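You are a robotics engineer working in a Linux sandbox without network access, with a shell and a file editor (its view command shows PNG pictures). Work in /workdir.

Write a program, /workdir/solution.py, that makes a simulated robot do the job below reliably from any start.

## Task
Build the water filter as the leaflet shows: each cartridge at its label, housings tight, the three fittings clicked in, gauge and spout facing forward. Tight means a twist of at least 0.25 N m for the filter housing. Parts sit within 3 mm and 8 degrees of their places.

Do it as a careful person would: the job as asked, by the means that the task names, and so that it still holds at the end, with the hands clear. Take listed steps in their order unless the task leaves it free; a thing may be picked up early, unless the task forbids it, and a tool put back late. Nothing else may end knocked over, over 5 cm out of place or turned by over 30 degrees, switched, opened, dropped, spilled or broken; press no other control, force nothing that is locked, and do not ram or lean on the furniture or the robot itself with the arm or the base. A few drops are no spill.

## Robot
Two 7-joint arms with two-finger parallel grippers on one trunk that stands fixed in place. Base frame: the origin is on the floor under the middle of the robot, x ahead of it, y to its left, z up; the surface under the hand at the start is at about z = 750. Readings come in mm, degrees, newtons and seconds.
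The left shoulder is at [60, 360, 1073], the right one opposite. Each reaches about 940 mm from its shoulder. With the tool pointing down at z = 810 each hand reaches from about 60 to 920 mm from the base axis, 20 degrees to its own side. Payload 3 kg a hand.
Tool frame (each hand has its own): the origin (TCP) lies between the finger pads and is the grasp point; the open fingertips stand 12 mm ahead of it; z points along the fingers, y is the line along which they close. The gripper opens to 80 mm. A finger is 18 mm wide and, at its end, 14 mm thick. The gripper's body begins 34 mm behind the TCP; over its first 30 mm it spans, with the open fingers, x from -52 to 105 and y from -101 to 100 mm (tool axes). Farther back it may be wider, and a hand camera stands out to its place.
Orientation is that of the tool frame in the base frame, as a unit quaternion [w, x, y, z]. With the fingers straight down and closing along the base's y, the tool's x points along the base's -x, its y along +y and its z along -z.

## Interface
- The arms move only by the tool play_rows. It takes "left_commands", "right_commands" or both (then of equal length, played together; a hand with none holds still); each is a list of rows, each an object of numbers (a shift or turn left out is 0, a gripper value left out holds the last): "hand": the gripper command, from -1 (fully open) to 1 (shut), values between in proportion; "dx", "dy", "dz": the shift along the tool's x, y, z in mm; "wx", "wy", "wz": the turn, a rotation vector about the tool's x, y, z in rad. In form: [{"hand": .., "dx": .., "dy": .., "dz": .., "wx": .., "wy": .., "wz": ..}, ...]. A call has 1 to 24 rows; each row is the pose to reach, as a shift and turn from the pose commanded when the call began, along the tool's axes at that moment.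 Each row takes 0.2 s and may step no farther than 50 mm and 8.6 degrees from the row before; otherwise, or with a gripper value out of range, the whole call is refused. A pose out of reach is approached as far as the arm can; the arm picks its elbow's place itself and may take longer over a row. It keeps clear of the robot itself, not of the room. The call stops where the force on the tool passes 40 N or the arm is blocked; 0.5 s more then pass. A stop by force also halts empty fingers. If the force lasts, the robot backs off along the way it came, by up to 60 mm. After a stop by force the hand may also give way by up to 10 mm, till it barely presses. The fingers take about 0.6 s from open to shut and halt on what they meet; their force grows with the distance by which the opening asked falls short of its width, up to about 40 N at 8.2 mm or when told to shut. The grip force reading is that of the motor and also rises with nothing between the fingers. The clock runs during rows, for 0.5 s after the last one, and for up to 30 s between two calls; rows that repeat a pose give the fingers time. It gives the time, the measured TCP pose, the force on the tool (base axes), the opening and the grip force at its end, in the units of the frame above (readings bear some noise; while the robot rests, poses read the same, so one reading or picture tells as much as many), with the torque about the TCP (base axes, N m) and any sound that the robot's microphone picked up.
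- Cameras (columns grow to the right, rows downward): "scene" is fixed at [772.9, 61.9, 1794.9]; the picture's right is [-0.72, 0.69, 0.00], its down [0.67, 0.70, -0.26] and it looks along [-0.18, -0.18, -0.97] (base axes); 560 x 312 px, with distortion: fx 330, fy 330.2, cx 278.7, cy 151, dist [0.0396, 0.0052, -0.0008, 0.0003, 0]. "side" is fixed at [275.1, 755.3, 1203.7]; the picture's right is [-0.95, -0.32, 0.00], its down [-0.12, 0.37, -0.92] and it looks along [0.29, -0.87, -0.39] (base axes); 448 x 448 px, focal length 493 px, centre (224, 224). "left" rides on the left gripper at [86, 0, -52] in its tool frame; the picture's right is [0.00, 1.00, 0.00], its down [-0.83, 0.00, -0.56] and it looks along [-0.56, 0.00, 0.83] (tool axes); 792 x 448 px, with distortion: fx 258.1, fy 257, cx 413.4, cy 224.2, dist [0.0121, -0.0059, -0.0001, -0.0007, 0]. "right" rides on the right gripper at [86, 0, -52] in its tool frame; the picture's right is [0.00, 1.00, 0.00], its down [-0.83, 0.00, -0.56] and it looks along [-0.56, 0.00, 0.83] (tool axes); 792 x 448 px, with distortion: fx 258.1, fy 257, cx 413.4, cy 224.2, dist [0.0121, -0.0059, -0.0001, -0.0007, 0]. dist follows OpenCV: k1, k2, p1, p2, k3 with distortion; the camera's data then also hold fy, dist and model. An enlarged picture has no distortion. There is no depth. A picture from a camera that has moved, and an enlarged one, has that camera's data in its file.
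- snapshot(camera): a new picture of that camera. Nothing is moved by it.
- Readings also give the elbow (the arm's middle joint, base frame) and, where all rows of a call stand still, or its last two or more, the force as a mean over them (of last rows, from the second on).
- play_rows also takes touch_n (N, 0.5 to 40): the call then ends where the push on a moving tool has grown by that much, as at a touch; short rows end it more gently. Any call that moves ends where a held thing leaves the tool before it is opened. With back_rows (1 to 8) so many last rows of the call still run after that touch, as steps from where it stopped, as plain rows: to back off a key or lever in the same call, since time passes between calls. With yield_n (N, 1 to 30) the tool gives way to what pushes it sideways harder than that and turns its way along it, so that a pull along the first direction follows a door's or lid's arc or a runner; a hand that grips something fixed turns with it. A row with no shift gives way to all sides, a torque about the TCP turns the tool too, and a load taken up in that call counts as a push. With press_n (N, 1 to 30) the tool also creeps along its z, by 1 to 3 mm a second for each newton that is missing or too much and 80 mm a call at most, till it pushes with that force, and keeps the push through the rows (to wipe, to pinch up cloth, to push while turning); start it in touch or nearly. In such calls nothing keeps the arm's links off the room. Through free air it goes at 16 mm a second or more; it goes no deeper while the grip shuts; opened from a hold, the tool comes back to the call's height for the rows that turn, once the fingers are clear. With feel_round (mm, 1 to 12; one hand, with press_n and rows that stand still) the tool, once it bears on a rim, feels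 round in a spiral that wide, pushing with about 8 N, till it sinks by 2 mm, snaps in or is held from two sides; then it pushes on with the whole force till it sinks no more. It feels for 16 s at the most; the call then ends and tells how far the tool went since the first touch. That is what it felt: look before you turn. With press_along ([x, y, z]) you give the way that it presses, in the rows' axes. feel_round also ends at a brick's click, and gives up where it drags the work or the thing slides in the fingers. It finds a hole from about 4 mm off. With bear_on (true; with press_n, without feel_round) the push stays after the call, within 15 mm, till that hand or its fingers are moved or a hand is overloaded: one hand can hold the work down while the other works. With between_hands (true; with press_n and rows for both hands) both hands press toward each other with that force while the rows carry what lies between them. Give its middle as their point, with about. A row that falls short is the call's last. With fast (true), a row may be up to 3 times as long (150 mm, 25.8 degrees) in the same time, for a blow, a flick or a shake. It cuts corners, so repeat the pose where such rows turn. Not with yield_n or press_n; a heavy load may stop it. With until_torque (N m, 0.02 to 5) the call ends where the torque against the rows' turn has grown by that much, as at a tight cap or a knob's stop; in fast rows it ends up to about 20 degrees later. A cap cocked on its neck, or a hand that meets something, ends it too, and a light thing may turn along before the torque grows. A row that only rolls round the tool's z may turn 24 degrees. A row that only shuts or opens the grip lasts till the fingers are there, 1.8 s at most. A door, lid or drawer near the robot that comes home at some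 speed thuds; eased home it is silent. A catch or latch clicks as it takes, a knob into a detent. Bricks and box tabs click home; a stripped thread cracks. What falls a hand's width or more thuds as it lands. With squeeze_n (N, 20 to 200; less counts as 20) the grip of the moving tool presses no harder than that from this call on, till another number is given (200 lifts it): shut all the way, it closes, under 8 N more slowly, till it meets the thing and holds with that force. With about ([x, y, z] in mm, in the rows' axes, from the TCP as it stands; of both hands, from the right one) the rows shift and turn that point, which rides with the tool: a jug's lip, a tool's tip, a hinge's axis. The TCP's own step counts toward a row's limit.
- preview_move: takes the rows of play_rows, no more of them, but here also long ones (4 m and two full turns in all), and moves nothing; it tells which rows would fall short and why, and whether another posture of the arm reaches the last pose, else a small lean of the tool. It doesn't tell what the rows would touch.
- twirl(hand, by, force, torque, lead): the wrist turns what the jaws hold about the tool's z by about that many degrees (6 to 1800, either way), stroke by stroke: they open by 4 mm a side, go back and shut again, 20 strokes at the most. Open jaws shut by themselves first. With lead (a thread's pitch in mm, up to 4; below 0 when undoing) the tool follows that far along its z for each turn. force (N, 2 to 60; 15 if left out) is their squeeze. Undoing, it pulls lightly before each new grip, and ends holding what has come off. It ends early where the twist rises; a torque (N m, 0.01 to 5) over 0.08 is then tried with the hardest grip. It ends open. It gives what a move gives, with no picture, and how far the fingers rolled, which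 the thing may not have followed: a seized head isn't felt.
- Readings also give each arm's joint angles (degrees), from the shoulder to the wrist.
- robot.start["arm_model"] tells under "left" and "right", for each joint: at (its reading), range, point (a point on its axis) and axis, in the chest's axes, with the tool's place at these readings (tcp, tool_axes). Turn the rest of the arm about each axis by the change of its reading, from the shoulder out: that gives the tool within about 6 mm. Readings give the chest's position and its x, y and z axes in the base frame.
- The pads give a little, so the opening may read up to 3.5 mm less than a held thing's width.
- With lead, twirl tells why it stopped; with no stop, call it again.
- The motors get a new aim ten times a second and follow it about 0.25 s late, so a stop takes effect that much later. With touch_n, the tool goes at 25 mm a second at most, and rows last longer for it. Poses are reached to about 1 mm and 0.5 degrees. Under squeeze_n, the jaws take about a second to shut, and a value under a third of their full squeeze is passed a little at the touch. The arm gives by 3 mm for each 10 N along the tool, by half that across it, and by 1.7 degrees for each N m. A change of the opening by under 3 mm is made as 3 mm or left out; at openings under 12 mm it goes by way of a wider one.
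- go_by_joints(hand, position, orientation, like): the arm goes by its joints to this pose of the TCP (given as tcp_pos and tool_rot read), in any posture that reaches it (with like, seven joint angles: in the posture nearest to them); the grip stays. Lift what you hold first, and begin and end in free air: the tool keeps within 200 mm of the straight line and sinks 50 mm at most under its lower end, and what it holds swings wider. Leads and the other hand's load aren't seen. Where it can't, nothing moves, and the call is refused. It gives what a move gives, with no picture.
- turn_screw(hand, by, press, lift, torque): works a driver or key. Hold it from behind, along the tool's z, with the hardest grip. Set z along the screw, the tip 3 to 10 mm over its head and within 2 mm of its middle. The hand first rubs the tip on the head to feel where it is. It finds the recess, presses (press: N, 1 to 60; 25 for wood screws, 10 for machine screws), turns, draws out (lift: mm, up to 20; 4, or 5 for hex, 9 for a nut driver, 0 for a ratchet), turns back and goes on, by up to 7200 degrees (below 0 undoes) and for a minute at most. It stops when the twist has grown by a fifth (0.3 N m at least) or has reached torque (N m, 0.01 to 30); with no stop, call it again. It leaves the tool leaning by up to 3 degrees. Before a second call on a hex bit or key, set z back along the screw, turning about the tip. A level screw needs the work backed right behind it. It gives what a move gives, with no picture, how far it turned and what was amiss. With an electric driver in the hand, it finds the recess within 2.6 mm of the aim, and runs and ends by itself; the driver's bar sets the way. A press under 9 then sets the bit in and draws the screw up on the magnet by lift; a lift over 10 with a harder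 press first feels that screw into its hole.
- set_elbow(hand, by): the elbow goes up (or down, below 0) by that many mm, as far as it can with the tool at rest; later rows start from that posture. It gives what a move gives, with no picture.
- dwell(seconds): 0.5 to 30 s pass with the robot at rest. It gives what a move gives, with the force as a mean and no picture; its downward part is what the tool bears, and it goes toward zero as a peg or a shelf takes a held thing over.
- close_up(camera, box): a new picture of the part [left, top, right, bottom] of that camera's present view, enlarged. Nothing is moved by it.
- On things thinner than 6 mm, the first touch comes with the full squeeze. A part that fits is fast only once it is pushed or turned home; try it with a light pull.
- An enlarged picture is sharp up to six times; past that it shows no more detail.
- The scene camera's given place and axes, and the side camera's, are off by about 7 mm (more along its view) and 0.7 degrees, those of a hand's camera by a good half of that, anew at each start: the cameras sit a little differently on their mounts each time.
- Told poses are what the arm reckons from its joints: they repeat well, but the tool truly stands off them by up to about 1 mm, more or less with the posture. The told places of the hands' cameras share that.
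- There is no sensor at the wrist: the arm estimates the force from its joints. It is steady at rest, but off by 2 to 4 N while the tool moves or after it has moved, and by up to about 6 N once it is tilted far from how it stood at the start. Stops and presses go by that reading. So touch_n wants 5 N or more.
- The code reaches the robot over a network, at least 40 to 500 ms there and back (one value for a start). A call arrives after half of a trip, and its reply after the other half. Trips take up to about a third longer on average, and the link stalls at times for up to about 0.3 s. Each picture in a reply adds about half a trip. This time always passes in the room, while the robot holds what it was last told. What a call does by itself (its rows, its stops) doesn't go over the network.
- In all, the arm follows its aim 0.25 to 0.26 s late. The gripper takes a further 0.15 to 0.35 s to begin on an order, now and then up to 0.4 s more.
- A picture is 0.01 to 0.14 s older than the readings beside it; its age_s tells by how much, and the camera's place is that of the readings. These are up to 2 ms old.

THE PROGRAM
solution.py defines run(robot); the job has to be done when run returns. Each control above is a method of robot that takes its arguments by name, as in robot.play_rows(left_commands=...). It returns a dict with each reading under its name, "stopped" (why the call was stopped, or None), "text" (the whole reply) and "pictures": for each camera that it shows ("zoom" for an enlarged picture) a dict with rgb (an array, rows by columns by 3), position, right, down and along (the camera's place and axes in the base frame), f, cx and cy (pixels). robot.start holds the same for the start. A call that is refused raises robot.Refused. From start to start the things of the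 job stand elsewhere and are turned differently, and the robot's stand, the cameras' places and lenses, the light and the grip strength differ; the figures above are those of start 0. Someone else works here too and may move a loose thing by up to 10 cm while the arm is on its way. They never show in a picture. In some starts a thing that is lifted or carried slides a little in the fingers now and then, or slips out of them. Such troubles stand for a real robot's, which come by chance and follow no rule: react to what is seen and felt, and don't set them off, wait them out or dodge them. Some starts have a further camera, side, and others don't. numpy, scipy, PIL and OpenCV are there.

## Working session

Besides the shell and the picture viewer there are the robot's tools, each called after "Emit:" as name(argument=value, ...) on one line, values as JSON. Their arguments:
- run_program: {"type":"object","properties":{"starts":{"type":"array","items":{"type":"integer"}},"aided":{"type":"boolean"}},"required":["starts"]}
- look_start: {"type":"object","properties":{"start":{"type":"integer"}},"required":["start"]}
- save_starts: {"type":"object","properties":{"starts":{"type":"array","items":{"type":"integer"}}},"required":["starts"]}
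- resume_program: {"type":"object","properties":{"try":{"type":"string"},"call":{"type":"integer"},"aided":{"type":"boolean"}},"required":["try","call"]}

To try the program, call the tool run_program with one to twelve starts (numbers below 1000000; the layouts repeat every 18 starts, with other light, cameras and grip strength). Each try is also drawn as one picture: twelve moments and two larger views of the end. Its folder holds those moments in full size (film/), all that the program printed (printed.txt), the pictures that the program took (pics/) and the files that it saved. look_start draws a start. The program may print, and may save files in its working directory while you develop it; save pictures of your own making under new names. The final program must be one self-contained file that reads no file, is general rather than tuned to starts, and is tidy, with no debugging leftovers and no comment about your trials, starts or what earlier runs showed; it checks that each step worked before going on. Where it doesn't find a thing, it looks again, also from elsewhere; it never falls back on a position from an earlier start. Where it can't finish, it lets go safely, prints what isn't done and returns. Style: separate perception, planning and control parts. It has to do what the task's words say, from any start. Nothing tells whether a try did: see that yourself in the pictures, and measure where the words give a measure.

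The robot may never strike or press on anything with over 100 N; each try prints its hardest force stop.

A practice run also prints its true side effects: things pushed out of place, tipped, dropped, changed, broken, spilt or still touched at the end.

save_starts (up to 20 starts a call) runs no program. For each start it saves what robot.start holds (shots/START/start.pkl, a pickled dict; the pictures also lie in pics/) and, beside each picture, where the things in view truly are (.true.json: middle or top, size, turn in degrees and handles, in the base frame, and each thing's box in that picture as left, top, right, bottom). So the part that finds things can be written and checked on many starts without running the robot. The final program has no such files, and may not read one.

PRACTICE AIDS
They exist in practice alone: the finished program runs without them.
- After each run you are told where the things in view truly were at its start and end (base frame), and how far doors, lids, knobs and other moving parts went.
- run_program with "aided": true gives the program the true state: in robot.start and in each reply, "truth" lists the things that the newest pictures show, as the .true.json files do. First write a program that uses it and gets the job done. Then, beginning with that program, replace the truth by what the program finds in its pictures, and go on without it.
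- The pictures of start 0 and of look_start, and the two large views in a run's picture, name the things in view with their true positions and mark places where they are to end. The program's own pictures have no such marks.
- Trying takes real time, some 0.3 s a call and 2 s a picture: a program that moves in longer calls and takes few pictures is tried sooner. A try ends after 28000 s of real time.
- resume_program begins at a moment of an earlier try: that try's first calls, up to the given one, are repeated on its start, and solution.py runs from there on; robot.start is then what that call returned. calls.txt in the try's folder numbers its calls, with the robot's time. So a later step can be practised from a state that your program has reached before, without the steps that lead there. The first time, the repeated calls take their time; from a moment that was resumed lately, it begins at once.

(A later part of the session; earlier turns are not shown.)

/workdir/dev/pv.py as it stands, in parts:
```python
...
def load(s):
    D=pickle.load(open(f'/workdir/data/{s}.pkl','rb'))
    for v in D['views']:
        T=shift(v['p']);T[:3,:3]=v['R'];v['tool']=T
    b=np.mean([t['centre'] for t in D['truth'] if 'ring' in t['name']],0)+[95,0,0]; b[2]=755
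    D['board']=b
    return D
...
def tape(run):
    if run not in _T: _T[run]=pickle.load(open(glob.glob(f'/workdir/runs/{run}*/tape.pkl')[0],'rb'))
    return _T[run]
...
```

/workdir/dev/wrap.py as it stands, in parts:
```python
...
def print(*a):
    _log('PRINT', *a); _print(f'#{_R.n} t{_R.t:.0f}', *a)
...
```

```bash
cd /workdir; cat src/10_geometry.py src/20_shapes.py
```

```text
"""Build the water filter of the leaflet with the two-armed robot.

Lengths are mm and angles degrees; a pose is a 4 x 4 matrix.  The file has six parts:
geometry, the kit (shapes and grasps), perception, planning, control and the job.
"""
import contextlib
import functools
import itertools
import math
import re
from collections import namedtuple
from dataclasses import dataclass, field

import cv2
import numpy as np
from scipy.interpolate import CubicSpline
from scipy.spatial.transform import Rotation

cv2.setNumThreads(1)

# ======================================================================================
# Geometry
# ======================================================================================

X, Y, Z = np.eye(3)
SAME = np.eye(4)
norm, inverse = np.linalg.norm, np.linalg.inv


def unit(v):
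    return v / np.maximum(norm(v, axis=-1, keepdims=True), 1e-9)


def shift(x, y=None, z=None):
    pose = np.eye(4)
    pose[:3, 3] = x if y is None else (x, y, z)
    return pose


def turn(axis, degrees):
    pose = np.eye(4)
    pose[:3, :3] = cv2.Rodrigues(np.asarray(axis, float) * math.radians(degrees))[0]
    return pose


def around(point, rotation):
    return shift(point) @ rotation @ shift(-np.asarray(point, float))


def carry(pose, points):
    return np.asarray(points, float) @ pose[:3, :3].T + pose[:3, 3]


def place(pose):
    return pose[..., :3, 3]


def rotation_vector(pose):
    return Rotation.from_matrix(pose[:3, :3]).as_rotvec()


def twist(step, pivot):
    """The motion made of a shift step[:3] and a turn step[3:] (rad) about pivot."""
    return shift(step[:3]) @ around(pivot, turn(step[3:], math.degrees(1)))


def untwist(motion, pivot):
    return np.r_[carry(motion, pivot) - pivot, rotation_vector(motion)]


def dot(a, b):
    return (a * b).sum(-1)


def angle_between(a, b):
    return np.degrees(np.arccos(np.clip(dot(unit(a), unit(b)), -1, 1)))


def tilt(a, b):
    """The shortest turn from one direction to another."""
    return turn(unit(np.cross(a, b)), angle_between(a, b))


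def gap(a, b):
    """The mm and the degrees between two poses."""
    return norm(place(a) - place(b)), math.degrees(norm(rotation_vector(inverse(a) @ b)))


def heading(v):
    return np.degrees(np.arctan2(v[..., 1], v[..., 0]))


def at_height(pose, height):
    return shift(0, 0, height - pose[2, 3]) @ pose


def level(pose):
    return shift(place(pose)) @ turn(Z, heading(pose[:3, 0]))


def wrapped(degrees, middle=0):
    return (degrees - middle + 180) % 360 - 180 + middle


def circle(count):
    a = np.arange(count) * 2 * math.pi / count
    return np.c_[np.cos(a), np.sin(a), 0 * a]


def lattice(*axes):
    return np.stack(np.meshgrid(*axes, indexing="ij"), -1).reshape(-1, len(axes)).astype(float)


def spaced(low, high, step):
    return np.linspace(low, high, math.ceil((high - low) / step) + 1)


def patch(half, step):
    """Level offsets that cover a square."""
    ticks = np.arange(-round(half / step), round(half / step) + 1) * step
    return lattice(ticks, ticks, [0])


class Rod(namedtuple("Rod", "start end radius")):
    """A solid cylinder with flat ends."""

    def at(self, pose):
        return Rod(carry(pose, self.start), carry(pose, self.end), self.radius)

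    def split(self, vectors):
        axis = unit(np.subtract(self.end, self.start))
        along = vectors @ axis
        return along, vectors - along[..., None] * axis

    def distance(self, points):
        along, across = self.split(points - self.start)
        half = math.dist(self.start, self.end) / 2
        a, b = np.abs(along - half) - half, norm(across, axis=-1) - self.radius
        return np.hypot(np.maximum(a, 0), np.maximum(b, 0)) + np.minimum(np.maximum(a, b), 0)

    def skin(self, step):
        length = math.dist(self.start, self.end)
        hoop = circle(math.ceil(2 * math.pi * self.radius / step))
        wall = [self.radius * hoop + z * Z for z in spaced(0, length, step)]
        ends = [radius * hoop + z * Z for radius in spaced(0, self.radius, step)[:-1] for z in (0, length)]
        return carry(shift(self.start) @ tilt(Z + 1e-6 * X, self.end - self.start), np.vstack(wall + ends))

    def hides(self, points, eye, skin=0.7):
        pz, pr = self.split(points - self.start)
        dz, dr = self.split(eye - points)
        a, b = (dr * dr).sum(1) + 1e-9, (pr * dr).sum(1)
        square = b * b - a * ((pr * pr).sum(1) - (self.radius - skin) ** 2)
        root = np.sqrt(np.maximum(square, 0))
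        dz = np.where(np.abs(dz) < 1e-9, 1e-9, dz)
        near, far = (skin - pz) / dz, (math.dist(self.start, self.end) - skin - pz) / dz
        first = np.maximum(np.maximum((-b - root) / a, np.minimum(near, far)), 0)
        last = np.minimum(np.minimum((-b + root) / a, np.maximum(near, far)), 1)
        return last > first


class Block(namedtuple("Block", "low high pose", defaults=[SAME])):
    """A solid box between two corners, given in the frame pose."""

    def at(self, pose):
        return Block(self.low, self.high, pose @ self.pose)

    def skin(self, step):
        ticks = [spaced(low, high, step) for low, high in zip(self.low, self.high)]
        faces = [lattice(*ticks[:k], ticks[k][[0, -1]], *ticks[k + 1:]) for k in range(3)]
        return carry(self.pose, np.vstack(faces))


DOWN = turn(Y, 180)  # the tool pointing down, its camera toward the robot



# ======================================================================================
# The kit: what its parts look like, how they rest and where they are held
# ======================================================================================

# A key weighs log(red, green, blue) so that it is higher inside an edge than outside.
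RED, ORANGE, BRASS = np.array([(2, -2, 0), (1.6, 0, -1.6), (1, 1, -2)])
BLUE, GREEN, PALE_BLUE, BEIGE = np.array([(-2.3, 0, 2.3), (-1.6, 3.2, -1.6), (-10, 0, 10), (8, 4, -12)])
DARK, LIGHT, ANY = np.array([(-1.5, -1.5, -1.5), (1.5, 1.5, 1.5), (0, 0, 0)])

Edges = namedtuple("Edges", "points tangents inwards keys")


class Shape:
    """The edges that a rigid thing shows, drawn in its own frame."""

    def __init__(self, clear=False, chrome=False):
        self.clear, self.chrome = clear, chrome
        self.likely = 0.2 if clear else 0.3  # the least score that it gets where it really is
        self.fixed = np.zeros((0, 6, 3))  # point, tangent, inward, key, two face normals
        self.round = np.zeros((0, 4, 3))  # axis point, tangent, radius, key
        self.solids = []

    def _add(self, pose, points, tangents, inwards, key, face, other_face):
        rows = np.stack(np.broadcast_arrays(points, tangents, inwards, key, face, other_face), 1)
        rows[:, [1, 2, 4, 5]] = rows[:, [1, 2, 4, 5]] @ pose[:3, :3].T
        rows[:, 0] = carry(pose, points)
        self.fixed = np.concatenate([self.fixed, rows])
        return self

    @staticmethod
    def _hoop(z, radius):
        out = circle(int(14 + 1.2 * radius))
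        return out * radius + z * Z, np.cross(Z, out), out

    def rim(self, z, radius, key, facing, pose=SAME):
        """The end of a cylinder, where it stands out against the background."""
        points, tangents, out = self._hoop(z, radius)
        return self._add(pose, points, tangents, -out - facing * Z, key, out, facing * Z)

    def bevel(self, z, radius, size, key):
        """The top of a cylinder with its edge bevelled."""
        for height, reach, lower in ((z - size, radius, True), (z, radius - size, False)):
            points, tangents, out = self._hoop(height, reach)
            self._add(SAME, points, tangents, -out - Z, key, unit(out + Z), out if lower else Z)
        return self

    def disc(self, z, radius, key, facing, pose=SAME):
        """A round patch or hole in an end face."""
        points, tangents, out = self._hoop(z, radius)
        return self._add(pose, points, tangents, -out, key, facing * Z, 0 * Z)

    def band(self, z, radius, key, toward, pose=SAME):
        """A change of colour round a cylinder's wall."""
        points, tangents, out = self._hoop(z, radius)
        return self._add(pose, points, tangents, toward * Z, key, out, 0 * Z)

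    def rectangle(self, middle, half_x, half_y, key, step):
        for along, out, length, reach in ((X, Y, half_x, half_y), (Y, X, half_y, half_x)):
            ticks = np.linspace(-length, length, int(2 * length / step) + 2)[1:-1, None]
            for side in (out, -out):
                self._add(shift(middle), ticks * along + side * reach, along, -side, key, Z, 0 * Z)
        return self

    def tube(self, path, radius, key):
        rows = np.broadcast_arrays(path, unit(np.gradient(path, axis=0)), radius, key)
        self.round = np.concatenate([self.round, np.stack(rows, 1)])
        return self

    def wall(self, low, high, radius, key, pose=SAME):
        heights = np.linspace(low, high, int((high - low) / 4) + 4)[1:-1, None]
        self.solids.append(Rod(low * Z, high * Z, radius).at(pose))
        return self.tube(carry(pose, heights * Z), radius, key)

    def add(self, other, pose):
        """Take in another shape that has this pose in the own frame."""
        fixed, tubes = other.fixed.copy(), other.round.copy()
        for rows, vectors in ((fixed, [1, 2, 4, 5]), (tubes, [1])):
            rows[:, 0], rows[:, vectors] = carry(pose, rows[:, 0]), rows[:, vectors] @ pose[:3, :3].T
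        self.fixed, self.round = np.concatenate([self.fixed, fixed]), np.concatenate([self.round, tubes])
        self.solids += [solid.at(pose) for solid in other.solids]
        return self

    def edges(self, pose, eye, blockers=()):
        """The edges in sight of the eye when the thing has this pose."""
        local_eye = carry(inverse(pose), eye)
        sight = unit(local_eye - self.fixed[:, 0])
        facing = np.einsum("nfk,nk->nf", self.fixed[:, 4:], sight) > 0.12
        rows = [self.fixed[facing[:, 0] ^ facing[:, 1], :4]]
        middle, tangent, radius, key = self.round.transpose(1, 0, 2)
        sight = local_eye - middle
        sight -= tangent * (sight * tangent).sum(1, keepdims=True)
        near = np.minimum(radius / (norm(sight, axis=1, keepdims=True) + 1e-9), 1)
        aside = np.cross(tangent, unit(sight)) * np.sqrt(1 - near ** 2)
        for out in (near * unit(sight) + aside, near * unit(sight) - aside):
            rows.append(np.stack([middle + radius * out, tangent, -out, key], 1)[near[:, 0] < 0.7])
        rows = np.concatenate(rows)
        for solid in () if self.clear else self.solids:
            rows = rows[~solid.hides(rows[:, 0], local_eye)]
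        rows[:, :3] = rows[:, :3] @ pose[:3, :3].T
        rows[:, 0] += place(pose)
        for solid in blockers:
            rows = rows[~solid.hides(rows[:, 0], eye)]
        return Edges(*rows.transpose(1, 0, 2))


# The board's frame lies in the middle of its top; x points away from its front edge.
TABLE_HEIGHT, BOARD_THICKNESS = 750, 5
TABLE_FRONT, TABLE_LEFT = -190, 380
BOARD = Shape().rectangle(0 * Z, 170, 350, DARK, 14)
RAILS = [np.array([-95, y, 0]) for y in (85, 0, -85)]
HOLDERS = {"gauge": np.array([-125, 255, 0]), "connector": np.array([-120, 175, 0]),
           "spout": np.array([-70, -235, 0])}
HOLDER = Shape().wall(0, 13, 10, ANY).disc(13, 10, LIGHT, 1).disc(13, 5.5, DARK, 1)

# The base's frame lies on its top under the middle spigot; the labels are on its -x side.
BASE_HEIGHT = 26
SEATS = [np.array([0, y, 0]) for y in (85, 0, -85)]
LABELS = [seat + (-53.8, 27.3, 0.3) for seat in SEATS]
PORTS = {"gauge": np.array([19.9, 140.2, 0]), "connector": np.array([-34.1, 140.2, 0]),
         "spout": np.array([-34.1, -140.2, 0])}


def base_shape(rough):
    shape = Shape()
    for label in LABELS:
        shape.rectangle(label, 7.2, 7.2, ANY, 2.2)
    for port in map(shift, PORTS.values()):
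        shape.wall(0, 14, 9.8, DARK, port).rim(0.3, 9.9, DARK, -1, port)
        shape.rim(13.5, 10, DARK, 1, port).disc(13.4, 5, DARK, 1, port)
    if rough:
        return shape.rectangle((-15, 0, -4), 58.5, 160, LIGHT, 8)
    for seat in map(shift, SEATS):
        shape.wall(2, 13, 23.5, ANY, seat).wall(15, 27, 7, ANY, seat)
    return shape


def cartridge_shape(key):
    shape = Shape().wall(4.8, 71.6, 19.95, key)
    for end, band, facing in ((0, 4.7, -1), (76.3, 71.7, 1)):
        shape.band(band, 20, key, -facing).disc(end, 19.85, key, facing)
        shape.disc(end - facing, 7.4, DARK, facing)
    shape.solids = [Rod(0.5 * Z, 75.5 * Z, 20)]
    return shape


def housing_shape():
    collar = 0.8 * PALE_BLUE + 0.4 * LIGHT
    shape = Shape(clear=True).wall(0, 12.3, 28.9, PALE_BLUE).wall(12.3, 94, 27.3, PALE_BLUE)
    shape.rim(0, 28.7, PALE_BLUE, -1).rim(12.3, 28.8, collar, 1).disc(12.7, 24.3, -collar, 1)
    return shape.bevel(95, 27.1, 2.3, PALE_BLUE)


def connector_shape():
    shape = Shape().wall(0, 12, 5, ORANGE).wall(12, 15, 8.5, ORANGE).wall(15, 31, 8, ORANGE)
    shape.wall(31, 46, 5.1, ORANGE).rim(0.3, 4.6, ORANGE, -1).rim(12, 8.5, ORANGE, -1)
    return shape.rim(31, 8, ORANGE, 1).rim(46, 4.4, ORANGE, 1)


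def gauge_shape():
    dial = shift(0, 0, 43.5) @ turn(Y, -90)
    shape = Shape().wall(0, 12, 5, BRASS).wall(12, 16, 8.5, BRASS).wall(16, 25, 5, BRASS)
    shape.rim(0.3, 4.6, BRASS, -1).rim(12, 8.5, BRASS, -1).rim(16, 8.5, BRASS, 1)
    shape.wall(-8, 8, 19, DARK, dial).rim(-7, 18.9, DARK, -1, dial).rim(7, 18.9, DARK, 1, dial)
    return shape.disc(8.5, 17.3, LIGHT, 1, dial)


def spout_shape():
    bends = np.array([(0, 45), (0, 60), (0, 75), (-1, 88), (-3.9, 99.2), (-10.2, 107.3), (-20.1, 112.7),
                      (-32, 114), (-44.4, 112.5), (-54, 105.5), (-57.3, 94), (-57.5, 80)])
    path = np.insert(CubicSpline(range(12), bends)(np.linspace(0, 11, 34)), 1, 0, axis=1)
    shape = Shape(chrome=True).tube(path, 5, ANY).wall(17, 43.5, 7.55, ANY).disc(43.5, 7.55, ANY, 1)
    shape.rim(78, 5, ANY, -1, shift(-57.5, 0, 0))
    shape.solids += [Rod(a, b, 5) for a, b in itertools.pairwise(path[::3])] + [Rod(0 * Z, 17 * Z, 7)]
    return shape


BASE, ROUGH_BASE = base_shape(False), base_shape(True)
RING = Shape().tube(26.3 * circle(40), 2.2, RED)
CAP = Shape().wall(0, 11, 23, BLUE).rim(0.3, 23, BLUE, -1).bevel(12.2, 23, 1.6, BLUE)
```

```bash
cd /workdir; cat dev/wrap.py dev/drop.py dev/build.py dev/pv.py dev/look.py dev/sl.sh dev/lg.sh; cat dev/mock.py | head -150
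```

```text
# ---- DEV WRAPPER ----
import pickle as _pk, io as _io, base64 as _b64, time as _time, traceback as _tb, zlib as _zl
np.set_printoptions(precision=2, suppress=True, linewidth=220)
_L = []; _D = [0]
_KEEP = {k.name: k for k in KINDS}
def _log(*a): _L.append('  ' * _D[0] + ' '.join(str(x) for x in a))
def _p(T):
    return f"[{T[0,3]:.1f} {T[1,3]:.1f} {T[2,3]:.1f} z{np.round(T[:3,2],3).tolist()} yaw{heading(T[:3,0]):.1f}]"
def _s(v):
    if isinstance(v, np.ndarray) and v.shape == (4, 4): return _p(v)
    if isinstance(v, Match): return f"{_p(v.pose)} s{v.score:.2f}"
    if isinstance(v, Part): return f"{v.kind.name}{np.round(v.middle,1).tolist()} z{np.round(v.pose[:3,2],2).tolist()} yaw{heading(v.pose[:3,0]):.0f} s{v.score:.2f}"
    if isinstance(v, Move): return f"Move({_s(v.part)} {v.side} cost{v.cost:.1f} slant{v.grasp.slant} w{v.grasp.width} pick{_p(v.pick)} drop{_p(v.drop)} {'GOAL' if v.goal else 'stop'})"
    if isinstance(v, Stroke): return f"Stroke({v.side} cost{v.cost:.1f} slant{v.grasp and v.grasp.slant} sweep{v.sweep})"
    if isinstance(v, Arm): return v.side
    if isinstance(v, Goal): return f'Goal({v.kind.name} y{v.spot[1]:.0f} {v.state} {v.turned:.0f})'
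    if isinstance(v, Kind): return v.name
    if isinstance(v, (float, np.floating)): return f"{v:.2f}"
    if isinstance(v, (bool, np.bool_, int, type(None))): return str(v)
    if isinstance(v, tuple) and len(v) == 2: return '(' + ', '.join(map(_s, v)) + ')'
    if isinstance(v, list) and v and isinstance(v[0], Part): return ''.join('\n' + '  ' * _D[0] + '      ' + _s(x) for x in v)
    return type(v).__name__
class _Rec:
    def __init__(s, robot):
        s.robot, s.start, s.Refused, s.n, s.t, s.tape, s.truth, s.pics = robot, robot.start, robot.Refused, 0, 0, [], {}, 0
    def __getattr__(s, name):
        def call(**k):
            try: r = getattr(s.robot, name)(**k)
            except s.Refused as e:
                _log(f"#{s.n}+ {name} REFUSED {e}"); s.tape.append((name, k, str(e))); raise
            s.n += 1; s.t = r.get('t', s.t)
            keep = {a: b for a, b in r.items() if a != 'pictures'}
            keep['text'] = keep['text'].split('truth')[0][:1500]
            keep['pictures'] = {c: dict(p, rgb=cv2.imencode('.png', p['rgb'])[1]) for c, p in (r.get('pictures') or {}).items()}
            s.tape.append((name, k, keep))
            if r.get('truth') and r.get('pictures'): s.truth = r['truth']
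            side = 'left' if 'left_commands' in k else 'right' if 'right_commands' in k else None
            if name == 'play_rows':
                rows = k[side + '_commands']; o = {a: b for a, b in k.items() if 'commands' not in a}
                last = ' '.join(f"{a}{b:.2f}" for a, b in rows[-1].items() if abs(b) > .004 or a == 'hand')
                heard = [x for x in r['text'].split('\n') if 'heard' in x or 'reach' in x or 'felt' in x or 'feel' in x]
                _log(f"#{s.n} t{s.t:.0f} {side[0]} {len(rows)}r {last} {o or ''} -> {r[side+'_tcp_pos']} F{r[side+'_ft_force']} T{r[side+'_ft_torque']} w{r[side+'_grip_width']}", ('STOP ' + r['stopped'][:40]) if r['stopped'] else '', *[h[:200] for h in heard])
            elif r.get('pictures'):
                s.pics += 1; _log(f"#{s.n} {name} pic{s.pics} {k}")
            else: _log(f"#{s.n} t{s.t:.0f} {name} {keep['text'][:200]!r}", r.get(k.get('hand', '') + '_joint angles', ''))
            return r
        return call
def _true(part):
    name = {'cap': 'end cap'}.get(part.kind.name, part.kind.name)
    c = [t for t in _R.truth if name in t['name'] and 'centre' in t]
    if not c: return ''
    t = min(c, key=lambda t: norm(part.middle - t['centre']))
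    return f" | true {t['centre']} err {part.middle - t['centre']}"
_FITS = []; _GRAB = ('look_closely', 'look_at_held', 'look_at_seated', 'look_at_facing', 'locate', 'find_parts')
def _lite(v):
    if isinstance(v, View): return ('view', v._id, v.tool, v.camera, [tuple(b) for b in v.blockers])
    if isinstance(v, Kind): return ('kind', v.name)
    if isinstance(v, Part): return ('part', v.kind.name, v.pose.copy(), v.score)
    if isinstance(v, Rod): return ('rod', *v)
    if isinstance(v, Match): return ('match', *v)
    if isinstance(v, Bench): return ('bench', v.board, v.base)
    if isinstance(v, Shape): return ('shape', v.clear, v.chrome, v.fixed.astype('f4'), v.round.astype('f4'), [tuple(b) for b in v.solids])
    if isinstance(v, (list, tuple)): return [_lite(x) for x in v]
    return v
_vinit = View.__init__
def _vinit2(s, *a, **k):
    _vinit(s, *a, **k); s._id = len(_R.tape) - 1
View.__init__ = _vinit2
def _trace(owner, name):
    f = getattr(owner, name) if owner else globals()[name]
    def g(*a, **k):
        args = a[1:] if owner else a
        _log(f"{name}({', '.join(_s(x) for x in args if not isinstance(x, (list, View, Shape, Bench, Relief)))})"); _D[0] += 1; t0 = _time.process_time()
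        try: r = f(*a, **k)
        finally: _D[0] -= 1
        dt = _time.process_time() - t0
        if not owner and name in _GRAB: _FITS.append(dict(name=name, n=_R.n, args=_lite(a), result=_lite(r), truth=_R.truth))
        if r is not None or dt > 2: _log(f"  = {_s(r)}" + (_true(r) if isinstance(r, Part) else '') + (f" cpu{dt:.0f}" if dt > 2 else ''))
        return r
    if owner: setattr(owner, name, g)
    else: globals()[name] = g
class _P(_pk.Pickler):
    def persistent_id(s, o): return o.name if isinstance(o, Kind) else None
class _U(_pk.Unpickler):
    def persistent_load(s, i): return _KEEP[i]
def _plain(v):
    if isinstance(v, (Part, Goal, Bench, World)): return ('@', type(v).__name__, id(v), {a: _plain(b) for a, b in vars(v).items()})
    if isinstance(v, (list, tuple)): return type(v)(map(_plain, v)) if type(v) in (list, tuple) else None
    if isinstance(v, dict): return {a: _plain(b) for a, b in v.items()}
    return v
def _unplain(v, memo):
    if isinstance(v, tuple) and v and isinstance(v[0], str) and v[0] == '@':
        if v[2] not in memo: memo[v[2]] = globals()[v[1]](**{a: _unplain(b, memo) for a, b in v[3].items()})
        return memo[v[2]]
    if isinstance(v, (list, tuple)): return type(v)(_unplain(x, memo) for x in v)
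    if isinstance(v, dict): return {a: _unplain(b, memo) for a, b in v.items()}
    return v
_STATES = {}
def _dump(job):
    st = dict(job={a: _plain(b) for a, b in vars(job).items() if a not in ('robot', 'arms', 'planner', 'load')},
              mounts={s: (a.mount_error, a.easy_joints) for s, a in job.arms.items()}, shunned=list(job.planner.shunned))
    f = _io.BytesIO(); _P(f).dump(st); _STATES[_R.n] = f.getvalue()
for _o, _names in ((Job, _JOB_TRACE), (None, _FN_TRACE), (World, ['take_stock']), (Planner, ['screw_stroke']), (Arm, ['push_down', 'feel_round', 'wring', 'unwind'])):
    for _n in _names:
        if hasattr(_o, _n) or _n in globals(): _trace(_o, _n)
_advance, _survey, _safe, _run = Job.advance, Job.survey, Job.make_safe, run
_SUM = []
def _advance2(job):
    _dump(job); _log(f"STATE {_R.n} t{_R.t:.0f} done {sum(g.state == DONE for g in job.world.goals)}")
    if _STOP and _STOP(job) or _R.t > _TMAX: raise KeyboardInterrupt
    return _advance(job)
def _survey2(job):
    global _RESUME
    if _R.t > _TMAX: raise KeyboardInterrupt
    if not _RESUME or job.world: return _survey(job)
    st = _U(_io.BytesIO(_zl.decompress(_b64.b64decode(_RESUME)))).load()
    vars(job).update(_unplain(st['job'], {})); job.planner.shunned = st['shunned']
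    for s, m in st['mounts'].items(): job.arms[s].mount_error, job.arms[s].easy_joints = m
def _safe2(job):
    if job.world or not _RESUME: _safe(job)
Job.advance, Job.survey, Job.make_safe = _advance2, _survey2, _safe2
_print = print
def print(*a):
    _log('PRINT', *a); _print(f'#{_R.n} t{_R.t:.0f}', *a)
def run(robot):
    global _R
    _R = _Rec(robot)
    if _RESUME:
        st = _pk.loads(_zl.decompress(_b64.b64decode(_START)))
        _R.start = dict(robot.start); _R.start['arm_model'] = st['arm_model']
        _R.start.update(robot.play_rows(left_commands=[{'dz': 0}])); _R.n = _N0 + 1
        _R.start['pictures'] = {s: robot.snapshot(camera=s)['pictures'][s] for s in SIDES}; _R.n += 2; _R.t = _R.start['t']
    try: _run(_R)
    except KeyboardInterrupt: print('dev stop')
    except Exception: print(_tb.format_exc()[-900:])
    finally:
        _print(f"calls {_R.n} pics {_R.pics} t {_R.t:.0f} cpu {_time.process_time():.0f}")
        open('log.txt', 'w').write('\n'.join(_L))
        _pk.dump(dict(start=dict(_R.start), tape=_R.tape, states=_STATES, fits=_FITS, resume=_RESUME, n0=_N0), open('tape.pkl', 'wb'))

# ---- DEV: drop parts on purpose, to practise the recovery ----
import random as _rnd
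_DROP = dict(p=0.55, kinds=None, armed=False, last=None, rng=None)
_pick0, _fly0 = Job.pick_up, Arm.fly
def pick_up(job, arm, move, tool):
    _pick0(job, arm, move, tool)
    if _DROP['rng'] is None: _DROP['rng'] = _rnd.Random(int(abs(arm.shoulder.sum() + arm.easy_joints.sum()) * 1000 + move.part.middle.sum() * 1000))
    key = (move.part.kind.name, sum(g.state == DONE for g in job.world.goals))
    p = _DROP['p'] * (0.6 if move.part.kind is RINGS else 1)
    _DROP['armed'] = key != _DROP['last'] and _DROP['rng'].random() < p and (not _DROP['kinds'] or key[0] in _DROP['kinds']) and key
def _fly(arm, *legs):
    if not (_DROP['armed'] and arm.shut): return _fly0(arm, *legs)
    _DROP['last'], _DROP['armed'] = _DROP['armed'], False
    poses = [pose for leg in legs for pose in [*leg, leg[-1], leg[-1]]]
    k = _DROP['rng'].randrange(0, len(poses) - 1)
    head = max(k - 12, 0)
    if head: arm.follow(poses[:head])
    rows = arm.rows(poses[max(head - 1, 0):k + 3] + [poses[min(k + 2, len(poses) - 1)]] * 2)
    rows[k - max(head - 1, 0)]['hand'] = float(np.clip(1 - 2 * (arm.width + 9) / 80, -1, 1))
    arm.command(rows)
    raise Setback(f"DROP {_DROP['last'][0]} row {k}/{len(poses)} at {np.round(place(arm.pose)).tolist()}")
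Job.pick_up, Arm.fly = pick_up, _fly
"""build.py [final] [resume=RUN:CALL] [stop=EXPR] [quiet] [extra=FILE]"""
import sys,glob,pickle,zlib,base64
o=dict((a.split('=',1)+[''])[:2] for a in sys.argv[1:])
src=''.join(open(f).read() for f in sorted(glob.glob('/workdir/src/*.py')))
if 'final' not in o:
    res=st=None;n0=0
    if 'resume' in o:
        r,n=o['resume'].split(':');n0=int(n);T=pickle.load(open(glob.glob(f'/workdir/runs/{r}*/tape.pkl')[0],'rb'))
        n0=max(k for k in T['states'] if k<=n0);print('resume at',n0)
        enc=lambda b:base64.b64encode(zlib.compress(b)).decode()
        res=enc(T['states'][n0]);st=enc(pickle.dumps({'arm_model':T['start']['arm_model']}))
    src+=f"\n_RESUME={res!r}\n_START={st!r}\n_N0={n0}\n_VERBOSE={'quiet' not in o}\n_STOP={'lambda job: '+o['stop'] if 'stop' in o else None}\n"
    src+=f"_TMAX={o.get('tmax',1500)}\nMOST_SETBACKS={o.get('setbacks',4)}\n"
    if 'extra' in o: src+=open(o['extra']).read()
    src+="_JOB_TRACE='find_bench calibrate overview survey sight_base choose_move in_reach aim pick_up sight_target set_down let_go carry_out press_ring tighten screw finish revisit make_safe put_back face_forward'.split()\n"
    src+="_FN_TRACE='find_board find_base refit_board calibrate find_parts look_closely locate look_at_held look_at_seated look_at_facing'.split()\n"
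    src+=open('/workdir/dev/wrap.py').read()
compile(src,'solution.py','exec')
open(o.get('out','/workdir/solution.py'),'w').write(src)
import sys,glob,pickle,time,types,os
import numpy as np,cv2
sys.path.insert(0,'/workdir/dev')
from mont import mont
np.set_printoptions(precision=2,suppress=True,linewidth=200)
exec(''.join(open(f).read() for f in sorted(glob.glob('/workdir/src/*.py'))))
STARTS=[18,20,21,22,23,25,28,33]
def load(s):
    D=pickle.load(open(f'/workdir/data/{s}.pkl','rb'))
    for v in D['views']:
        T=shift(v['p']);T[:3,:3]=v['R'];v['tool']=T
    b=np.mean([t['centre'] for t in D['truth'] if 'ring' in t['name']],0)+[95,0,0]; b[2]=755
    D['board']=b
    return D
def draw(view,items,k=1):
    im=np.clip((np.exp(view.tones[0])-.12)*95,0,255).astype(np.uint8)
    if k!=1: im=cv2.resize(im,None,fx=k,fy=k,interpolation=cv2.INTER_CUBIC)
    for shape,pose in items:
        if pose is None: continue
        e=shape.edges(pose,view.eye,view.blockers)
        for u in (view.project(e.points)[0]+.5)*k-.5:
            if np.all(abs(u)<5000): cv2.circle(im,(int(u[0]*16),int(u[1]*16)),20,(255,255,0),-1,cv2.LINE_AA,4)
    return im
def show(ims,cols=3,scale=.64): mont(ims,'/workdir/pics/a.png',cols,scale,True)
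def truth_of(D,kind):
    return [t for t in D['truth'] if {'cap':'end cap'}.get(kind.name,kind.name) in t['name']]
def cmp(D,part,off=0):
    t=min(truth_of(D,part.kind),key=lambda t:norm(part.middle-t['centre']))
    return t,part.middle-off-t['centre']
KN={k.name:k for k in KINDS}
_T={}
def tape(run):
    if run not in _T: _T[run]=pickle.load(open(glob.glob(f'/workdir/runs/{run}*/tape.pkl')[0],'rb'))
    return _T[run]
def full(v,T):
    if isinstance(v,list): return [full(x,T) for x in v]
    if not isinstance(v,tuple): return v
    if v[0]=='view':
        p=list(T['tape'][v[1]][2]['pictures'].values())[0]
        w=View(dict(p,rgb=cv2.imdecode(p['rgb'],1)),v[2],SAME,[Rod(*b) for b in v[4]]);w.camera=v[3];w.eye=place(v[3]);return w
    if v[0]=='kind': return KN[v[1]]
    if v[0]=='part': return Part(KN[v[1]],*v[2:])
    if v[0]=='rod': return Rod(*v[1:])
    if v[0]=='match': return Match(*v[1:])
    if v[0]=='bench': return Bench(*v[1:])
    if v[0]=='shape':
        s=Shape(v[1],v[2]);s.fixed,s.round,s.solids=v[3].astype(float),v[4].astype(float),[Rod(*b) for b in v[5]];return s
def fits(run,name=None,ns=None):
    T=tape(run)
    for f in T['fits']:
        if (name is None or f['name'] in name) and (ns is None or f['n'] in ns):
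            yield types.SimpleNamespace(name=f['name'],n=f['n'],args=full(f['args'],T),result=full(f['result'],T),truth=f['truth'],run=run)
def true_mid(f,kind,near):
    c=[t for t in f.truth if {'cap':'end cap'}.get(kind.name,kind.name) in t['name']]
    return np.array(min(c,key=lambda t:norm(near-t['centre']))['centre']) if c else np.full(3,np.nan)
def picture(f,before=False):
    a=f.args
    if f.name=='look_closely': return draw(a[1][0],[(a[0].kind.shape,a[0].pose if before else f.result.pose)])
    if f.name=='look_at_held': return draw(a[-1],[(a[0].shape,a[-1].tool@(a[1] if before else f.result.pose))])
    if f.name in('look_at_seated','look_at_facing'): return draw(a[2],[(a[0].shape,a[1] if before else f.result.pose)])
    if f.name=='locate': return draw(a[3],[(a[0],a[1] if before else f.result.pose)])
import io as _io
class _U(pickle.Unpickler):
    def persistent_load(s, i): return KN[i]
def _unplain(v, memo):
    if isinstance(v, tuple) and v and isinstance(v[0], str) and v[0] == '@':
        if v[2] not in memo: memo[v[2]] = globals()[v[1]](**{a: _unplain(b, memo) for a, b in v[3].items()})
        return memo[v[2]]
    if isinstance(v, (list, tuple)): return type(v)(_unplain(x, memo) for x in v)
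    if isinstance(v, dict): return {a: _unplain(b, memo) for a, b in v.items()}
    return v
def state(run,n):
    T=tape(run);n=max(k for k in T['states'] if k<=n)
    st=_U(_io.BytesIO(T['states'][n])).load();j=_unplain(st['job'],{})
    pl=Planner({s:np.add(T['start']['chest position'],T['start']['arm_model'][s]['point'][0]) for s in SIDES});pl.shunned=st['shunned']
    return j['world'],pl
"""look.py cols RUN:N:KIND ... : the survey pictures around a lost part"""
from pv import *
from pv import _T
def lost(run,n,k):
    T=tape(run);f0=min((x for x in T['fits'] if x['n']>=n and x['name']=='find_parts' and x['args'][0][1]==k.name),key=lambda x:x['n'])
    f=[f for f in fits(run,['find_parts'],[f0['n']]) if f.args[0] is k][-1]
    tr={str(t['centre']):t for v in f0['args'][1] for t in T['tape'][v[1]][2]['truth'] if {'cap':'end cap'}.get(k.name,k.name) in t['name'] and 'centre' in t and 'holder' not in t['name']}
    cs=[np.array(t['centre']) for t in tr.values()]
    cs=[c for c in cs if all(norm(p.middle-c)>(5 if k is RINGS else 8) for p in f.args[3] if p.kind is k)]
    return f,cs
if __name__=='__main__':
    ims=[]
    for a in sys.argv[2:]:
        run,n,k=a.split(':');k=KN[k];f,cs=lost(run,int(n),k);bench=f.args[2]
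        c=min(cs,key=lambda c:norm(c-place(bench.base)))
        print(a,np.round(carry(inverse(bench.board),c)),[(np.round(p.middle-c).tolist(),round(float(p.score),2),round(angle_between(p.pose[:3,2],Z)),round(heading(p.pose[:3,2]))) for p in f.result if norm(p.middle-c)<40])
        vs=[v for v in f.args[1] if v.shows(v.project(c)[0],25)]
        for v in sorted(vs,key=lambda v:norm(v.eye-c))[:2]:
            im=draw(v,[(k.shape,p.pose) for p in f.result if norm(p.middle-c)<40][:0],2);u=(v.project(c)[0]*2).astype(int)
            ims.append(np.pad(im,((130,130),(160,160),(0,0)))[u[1]:u[1]+260,u[0]:u[0]+320])
        _T.clear()
    show(ims,int(sys.argv[1]),1)
#!/bin/bash
# sl.sh RUN lines [width]
sed -n $2p $(ls -d /workdir/runs/$1*)/log.txt | sed 's/^ *//; s/{.touch_n.: 8}/touch/; s/stopped in row//; s/(left hand): the force//; s/(right hand): the force//; s/{.camera.*//; s/{.press_n.*]}//' | grep -v '^park\|^sight_base\|^locate(\|in_reach\|preview\|= True\|^aim(\|^pick_up(\|^sight_target\|^choose_move\|^= Move\|^look_closely' | cut -c1-${3:-210}
#!/bin/bash
# lg.sh RUN CALL before after [width]
f=$(ls -d /workdir/runs/$1*)/log.txt; n=$(grep -n "#$2 " $f | head -1 | cut -d: -f1)
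sed -n "$((n-$3)),$((n+$4))p" $f | sed 's/^ *//; s/ T\[[^]]*\]//; s/{.touch_n.: 8}/touch/; s/stopped in row//; s/(left hand): the force//; s/(right hand): the force//; s/{.camera.*//' | grep -v '^park\|^sight_base\|^locate(' | cut -c1-${5:-200}
"""mock.py SEED TROUBLE starts... : the job against a kinematic stand-in with true perception"""
from plan1 import *
import plan1,pv,traceback
G=vars(pv)
class Mock:
    class Refused(Exception): pass
    def __init__(s,n,rng,trouble):
        s.rng,s.trouble=rng,trouble
        s.bench,s.parts=world(n,n%2); s.t=0;s.calls=0;s.pics=0
        s.cmd={'left':shift(577,242,1101)@DOWN,'right':shift(543,-285,1107)@DOWN}; s.pose=dict(s.cmd)
        s.w={'left':80.,'right':80.}; s.held={}; s.turned={}; s.fixed=set(); s.F={k:0 for k in SIDES}; s.T=dict(s.F); s.heard=''
        s.roll={k:posture(SH[k],s.pose[k][None]).roll[0] for k in SIDES}
        s.start=s.reply(None); s.start.update({'chest position':[0,0,1073],'arm_model':{k:{'point':[SH[k]-[0,0,1073]]} for k in SIDES},'pictures':{k:s.pic(k) for k in SIDES}})
    def pic(s,k):
        T=s.pose[k];R=T[:3,:3];s.pics+=1
        return dict(rgb=np.full((448,792,3),99,np.uint8),position=carry(T,CAMERA_SPOT),right=R@[0,1,0],down=R@[-.83,0,-.56],along=R@[-.56,0,.83],f=258,cx=413,cy=224)
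    def reply(s,stop):
        r=dict(stopped=stop,text='x'+s.heard,t=s.t);s.heard='';s.calls+=1
        for k in SIDES:
            r.update({k+'_tcp_pos':place(s.pose[k])+s.rng.normal(0,.1,3),k+'_tool_rot':np.roll(Rotation.from_matrix(s.pose[k][:3,:3]).as_quat(),1),k+'_ft_force':[0,0,s.F[k]],k+'_ft_torque':[0,0,s.T[k]],k+'_grip_width':s.w[k],k+'_joint angles':[0,0,40*(s.calls%7==0),0,0,0,s.roll[k]]})
        return r
    def snapshot(s,camera): s.t+=.3; return dict(pictures={camera:s.pic(camera)})
    def close_up(s,camera,box):
        assert 0<=box[0]<box[2]<=792 and 0<=box[1]<box[3]<=448,box
        s.t+=.3; return dict(pictures={'zoom':s.pic(camera)})
    def go_by_joints(s,hand,position,orientation,like):
        T=shift(position);T[:3,:3]=Rotation.from_quat(np.roll(orientation,-1)).as_matrix();assert gap(T,PARKING[hand])[1]<1
        s.pose[hand]=s.cmd[hand]=T;return s.reply(None)
    def preview_move(s,**k):
        (rows,)=k.values();assert 0<len(rows)<=24,len(rows)
        return dict(text='left hand would fall short: row 2, 3' if s.rng.random()<s.trouble else 'every row is in reach')
    def floor(s,part):
        for g in sum(leaflet_steps(CARTRIDGES),[]):
            if g.kind is part.kind and part.upright and norm((place(part.pose)-carry(s.bench.base,g.spot))[:2])<3: return s.bench.base[2,3]+(g.home if g.kind is HOUSINGS and s.turned.get(part) else g.landing),g
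        return s.bench.levelled(part.kind,part.pose)[2,3],None
    def play_rows(s,**k):
        side='left' if 'left_commands' in k else 'right';rows=k[side+'_commands'];assert 0<len(rows)<=24,len(rows)
        c0=prev=s.cmd[side];stop=None;s.t+=.8
        Ts=[c0@twist(np.array([r.get(a,0.) for a in ROW_FIELDS]),0*Z) for r in rows]
        for a,b in zip([c0]+Ts,Ts):
            d=gap(a,b);m=inverse(a)@b
            assert d[0]<=50 and d[1]<=(24 if abs(m[2,2])>.999999 else 8.6),(d,rows)
        for r,T in zip(rows,Ts):
            s.t+=max(.2,gap(prev,T)[0]/25*('touch_n' in k));real=T;s.F[side]=0
            if 'hand' in r:
                s.t+=.7;o=(1-r['hand'])*40
                if o>0:
                    if side in s.held:
                        p,_=s.held.pop(side);z,g=s.floor(p)
                        if p not in s.fixed and p not in s.turned:
                            if p.pose[2,3]-z>5: print('   !!released high',p.kind.name,p.pose[2,3]-z)
                            if not g: p.pose=s.bench.levelled(p.kind,p.pose)
                    s.w[side]=o;s.T[side]=0
                else:
                    s.w[side]=0
                    for p in s.parts:
                        for g in p.kind.grasps:
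                            l=inverse(p.pose)@T
                            if p.kind.round: ok=abs(l[2,3]-g.pose[2,3])<7 and abs(norm(l[:2,3])-norm(g.pose[:2,3]))<3 and abs(abs(l[2,1])-abs(g.pose[2,1]))<.2
                            else: ok=gap(l,g.pose)[0]<3 and gap(l,g.pose)[1]<6
                            if ok and (side not in s.held or p.kind is HOUSINGS): s.held[side]=p,inverse(T)@p.pose;s.w[side]=g.width
            if side in s.held:
                p,h=s.held[side];new=T@h;z,g=s.floor(Part(p.kind,new))
                dy=wrapped(heading(prev[:3,1])-heading(T[:3,1]))
                if g and p.kind is HOUSINGS and new[2,3]<z+1 and (dy>1 or p in s.turned):
                    s.turned[p]=s.turned.get(p,0)+dy;s.T[side]=np.clip((s.turned[p]-1086)*.14,0,.9);p.pose=g.pose(s.bench.base,12-7.5*min(s.turned[p],1086)/1086)
                    if s.T[side]>k.get('until_torque',9): stop='torque';s.T[side]=-.4;s.turned[p]=1084
                else:
                    if p in s.fixed: z=p.pose[2,3]
                    if new[2,3]<z:
                        s.F[side]=(z-new[2,3])*3.3;real=shift(0,0,z-new[2,3])@T
                        if g and p.kind.stem and s.F[side]>20 and p not in s.fixed: s.fixed.add(p);s.heard='\nheard: snap'
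                        if s.F[side]>k.get('touch_n',40): stop='touch'
                    p.pose=real@h
                    if new[2,3]>z+20 and p not in s.fixed and s.rng.random()<s.trouble/15:
                        stop='the held thing left the tool';del s.held[side];s.w[side]=0
                        for _ in range(99):
                            q=Part(p.kind,s.bench.resting(p.kind,p.kind.rests[-1],p.middle+s.rng.normal(0,40,3),s.rng.uniform(0,360)))
                            if s.free(q,p): break
                        p.pose=q.pose;print('   dropped',p.kind.name,carry(inverse(s.bench.board),p.middle),heading(p.pose[:3,2]).round(),s.free(q,p))
            else:
                for p in s.parts:
                    if p.kind is RINGS and s.floor(p)[1] and norm((place(T)-p.middle)[:2])<8 and T[2,3]<800: p.pose=at_height(p.pose,783)
            s.roll[side]=wrapped(posture(SH[side],real[None]).roll[0],s.roll[side]);assert abs(s.roll[side]+45)<175,s.roll
            s.pose[side]=real;s.cmd[side]=prev=real if stop else T
            if stop: break
        return s.reply(stop)
    def free(s,q,p): return np.isfinite(Relief(s.bench.solids([o for o in s.parts if o is not p])).crowding((q.outline+2*Z)[None])[0])
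def stub(m):
    near=lambda kind,pose:min((p for p in m.parts if p.kind is kind),key=lambda p:norm(p.middle-carry(pose,kind.middle)))
    def closely(part,*a):
        p=near(part.kind,part.pose)
        if m.rng.random()<m.trouble and not p.kind.stem:
            q=Part(p.kind,m.bench.levelled(p.kind,shift(*m.rng.normal(0,40,2),0)@p.pose))
            if m.free(q,p): p.pose=q.pose
        return Part(p.kind,p.pose,.9*(norm(p.middle-part.middle)<12))
    bad=lambda:.9*(m.rng.random()>m.trouble/2)
    G.update(find_board=lambda v:Match(m.bench.board,1),refit_board=lambda *a:Match(m.bench.board,1),find_base=lambda *a:Match(m.bench.base,1),
      calibrate=lambda *a:(SAME,Match(m.bench.base,1)),read_labels=lambda *a:CARTRIDGES,look_closely=closely,
      find_parts=lambda kind,v,b,known,*a:[Part(kind,p.pose) for p in m.parts if p.kind is kind and all(o.kind is not kind or norm(o.middle-p.middle)>20 for o in known)],
      locate=lambda sh,pose,*a:Match(pose,bad()),look_at_held=lambda kind,hold,t,v:Match(hold,bad()),
      look_at_seated=lambda kind,home,*a:Match(near(kind,home).pose,bad()))
if __name__=='__main__':
    for n in map(int,sys.argv[3:]):
        m=Mock(n,np.random.default_rng(int(sys.argv[1])+n),float(sys.argv[2]));stub(m);t0=time.time()
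        G['MOST_SETBACKS']=8
        try: run(m)
        except Exception: print(traceback.format_exc()[-1200:])
        print(n,f't{m.t:.0f} calls{m.calls} pics{m.pics} cpu{time.time()-t0:.0f}',[int(v) for v in m.turned.values()],len(m.fixed),flush=True)
```

```bash
cd /workdir; for d in runs/01[6-9]* runs/02[0-4]*; do f=$d/log.txt; [ -f $f ] || continue; grep -n "left the tool" $f | while IFS=: read n rest; do k=$(head -$n $f | grep -o "carry_out(Move([a-z]*" | tail -1); echo "$(basename $d) $k $(echo $rest | cut -c1-110)"; done; done; python - <<'E'
import pickle
T=pickle.load(open('/workdir/runs/024_start54/tape.pkl','rb'))
print(T['start']['arm_model']['left']['range'])
for t in T['start']['truth']: print(t['name'],t.get('centre',t.get('top')),t.get('size'))
E
```

```text
[[-164.0, 164.0], [-99.0, 99.0], [-164.0, 164.0], [6.0, 174.0], [-164.0, 164.0], [-33.0, 179.0], [-209.0, 119.0]]
sealing ring [495.0, 50.0, 765.0] [56.0, 56.0, 4.0]
sediment cartridge [777.0, 129.0, 791.0] [39.0, 39.0, 76.0]
end cap [625.0, 260.0, 761.0] [46.0, 46.0, 12.0]
sealing ring [495.0, -35.0, 765.0] [56.0, 56.0, 4.0]
carbon cartridge [630.0, 180.0, 793.0] [39.0, 39.0, 76.0]
end cap [545.0, 265.0, 761.0] [46.0, 46.0, 12.0]
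sealing ring [495.0, -120.0, 765.0] [56.0, 56.0, 4.0]
mineral cartridge [710.0, 260.0, 793.0] [39.0, 39.0, 76.0]
end cap [545.0, 180.0, 761.0] [46.0, 46.0, 12.0]
filter housing [713.0, -259.0, 783.0] [56.0, 56.0, 95.0]
filter housing [710.0, -372.0, 782.0] [56.0, 56.0, 95.0]
filter housing [569.0, -325.0, 783.0] [56.0, 56.0, 95.0]
hose connector [462.0, 178.0, 763.0] [17.0, 17.0, 46.0]
pressure gauge [480.0, 251.0, 763.0] [38.0, 17.0, 62.0]
spout [492.0, -270.0, 815.0] [17.0, 70.0, 120.0]
leaflet [870.0, -275.0, 883.0] [420.0, 193.0, 265.0]
```

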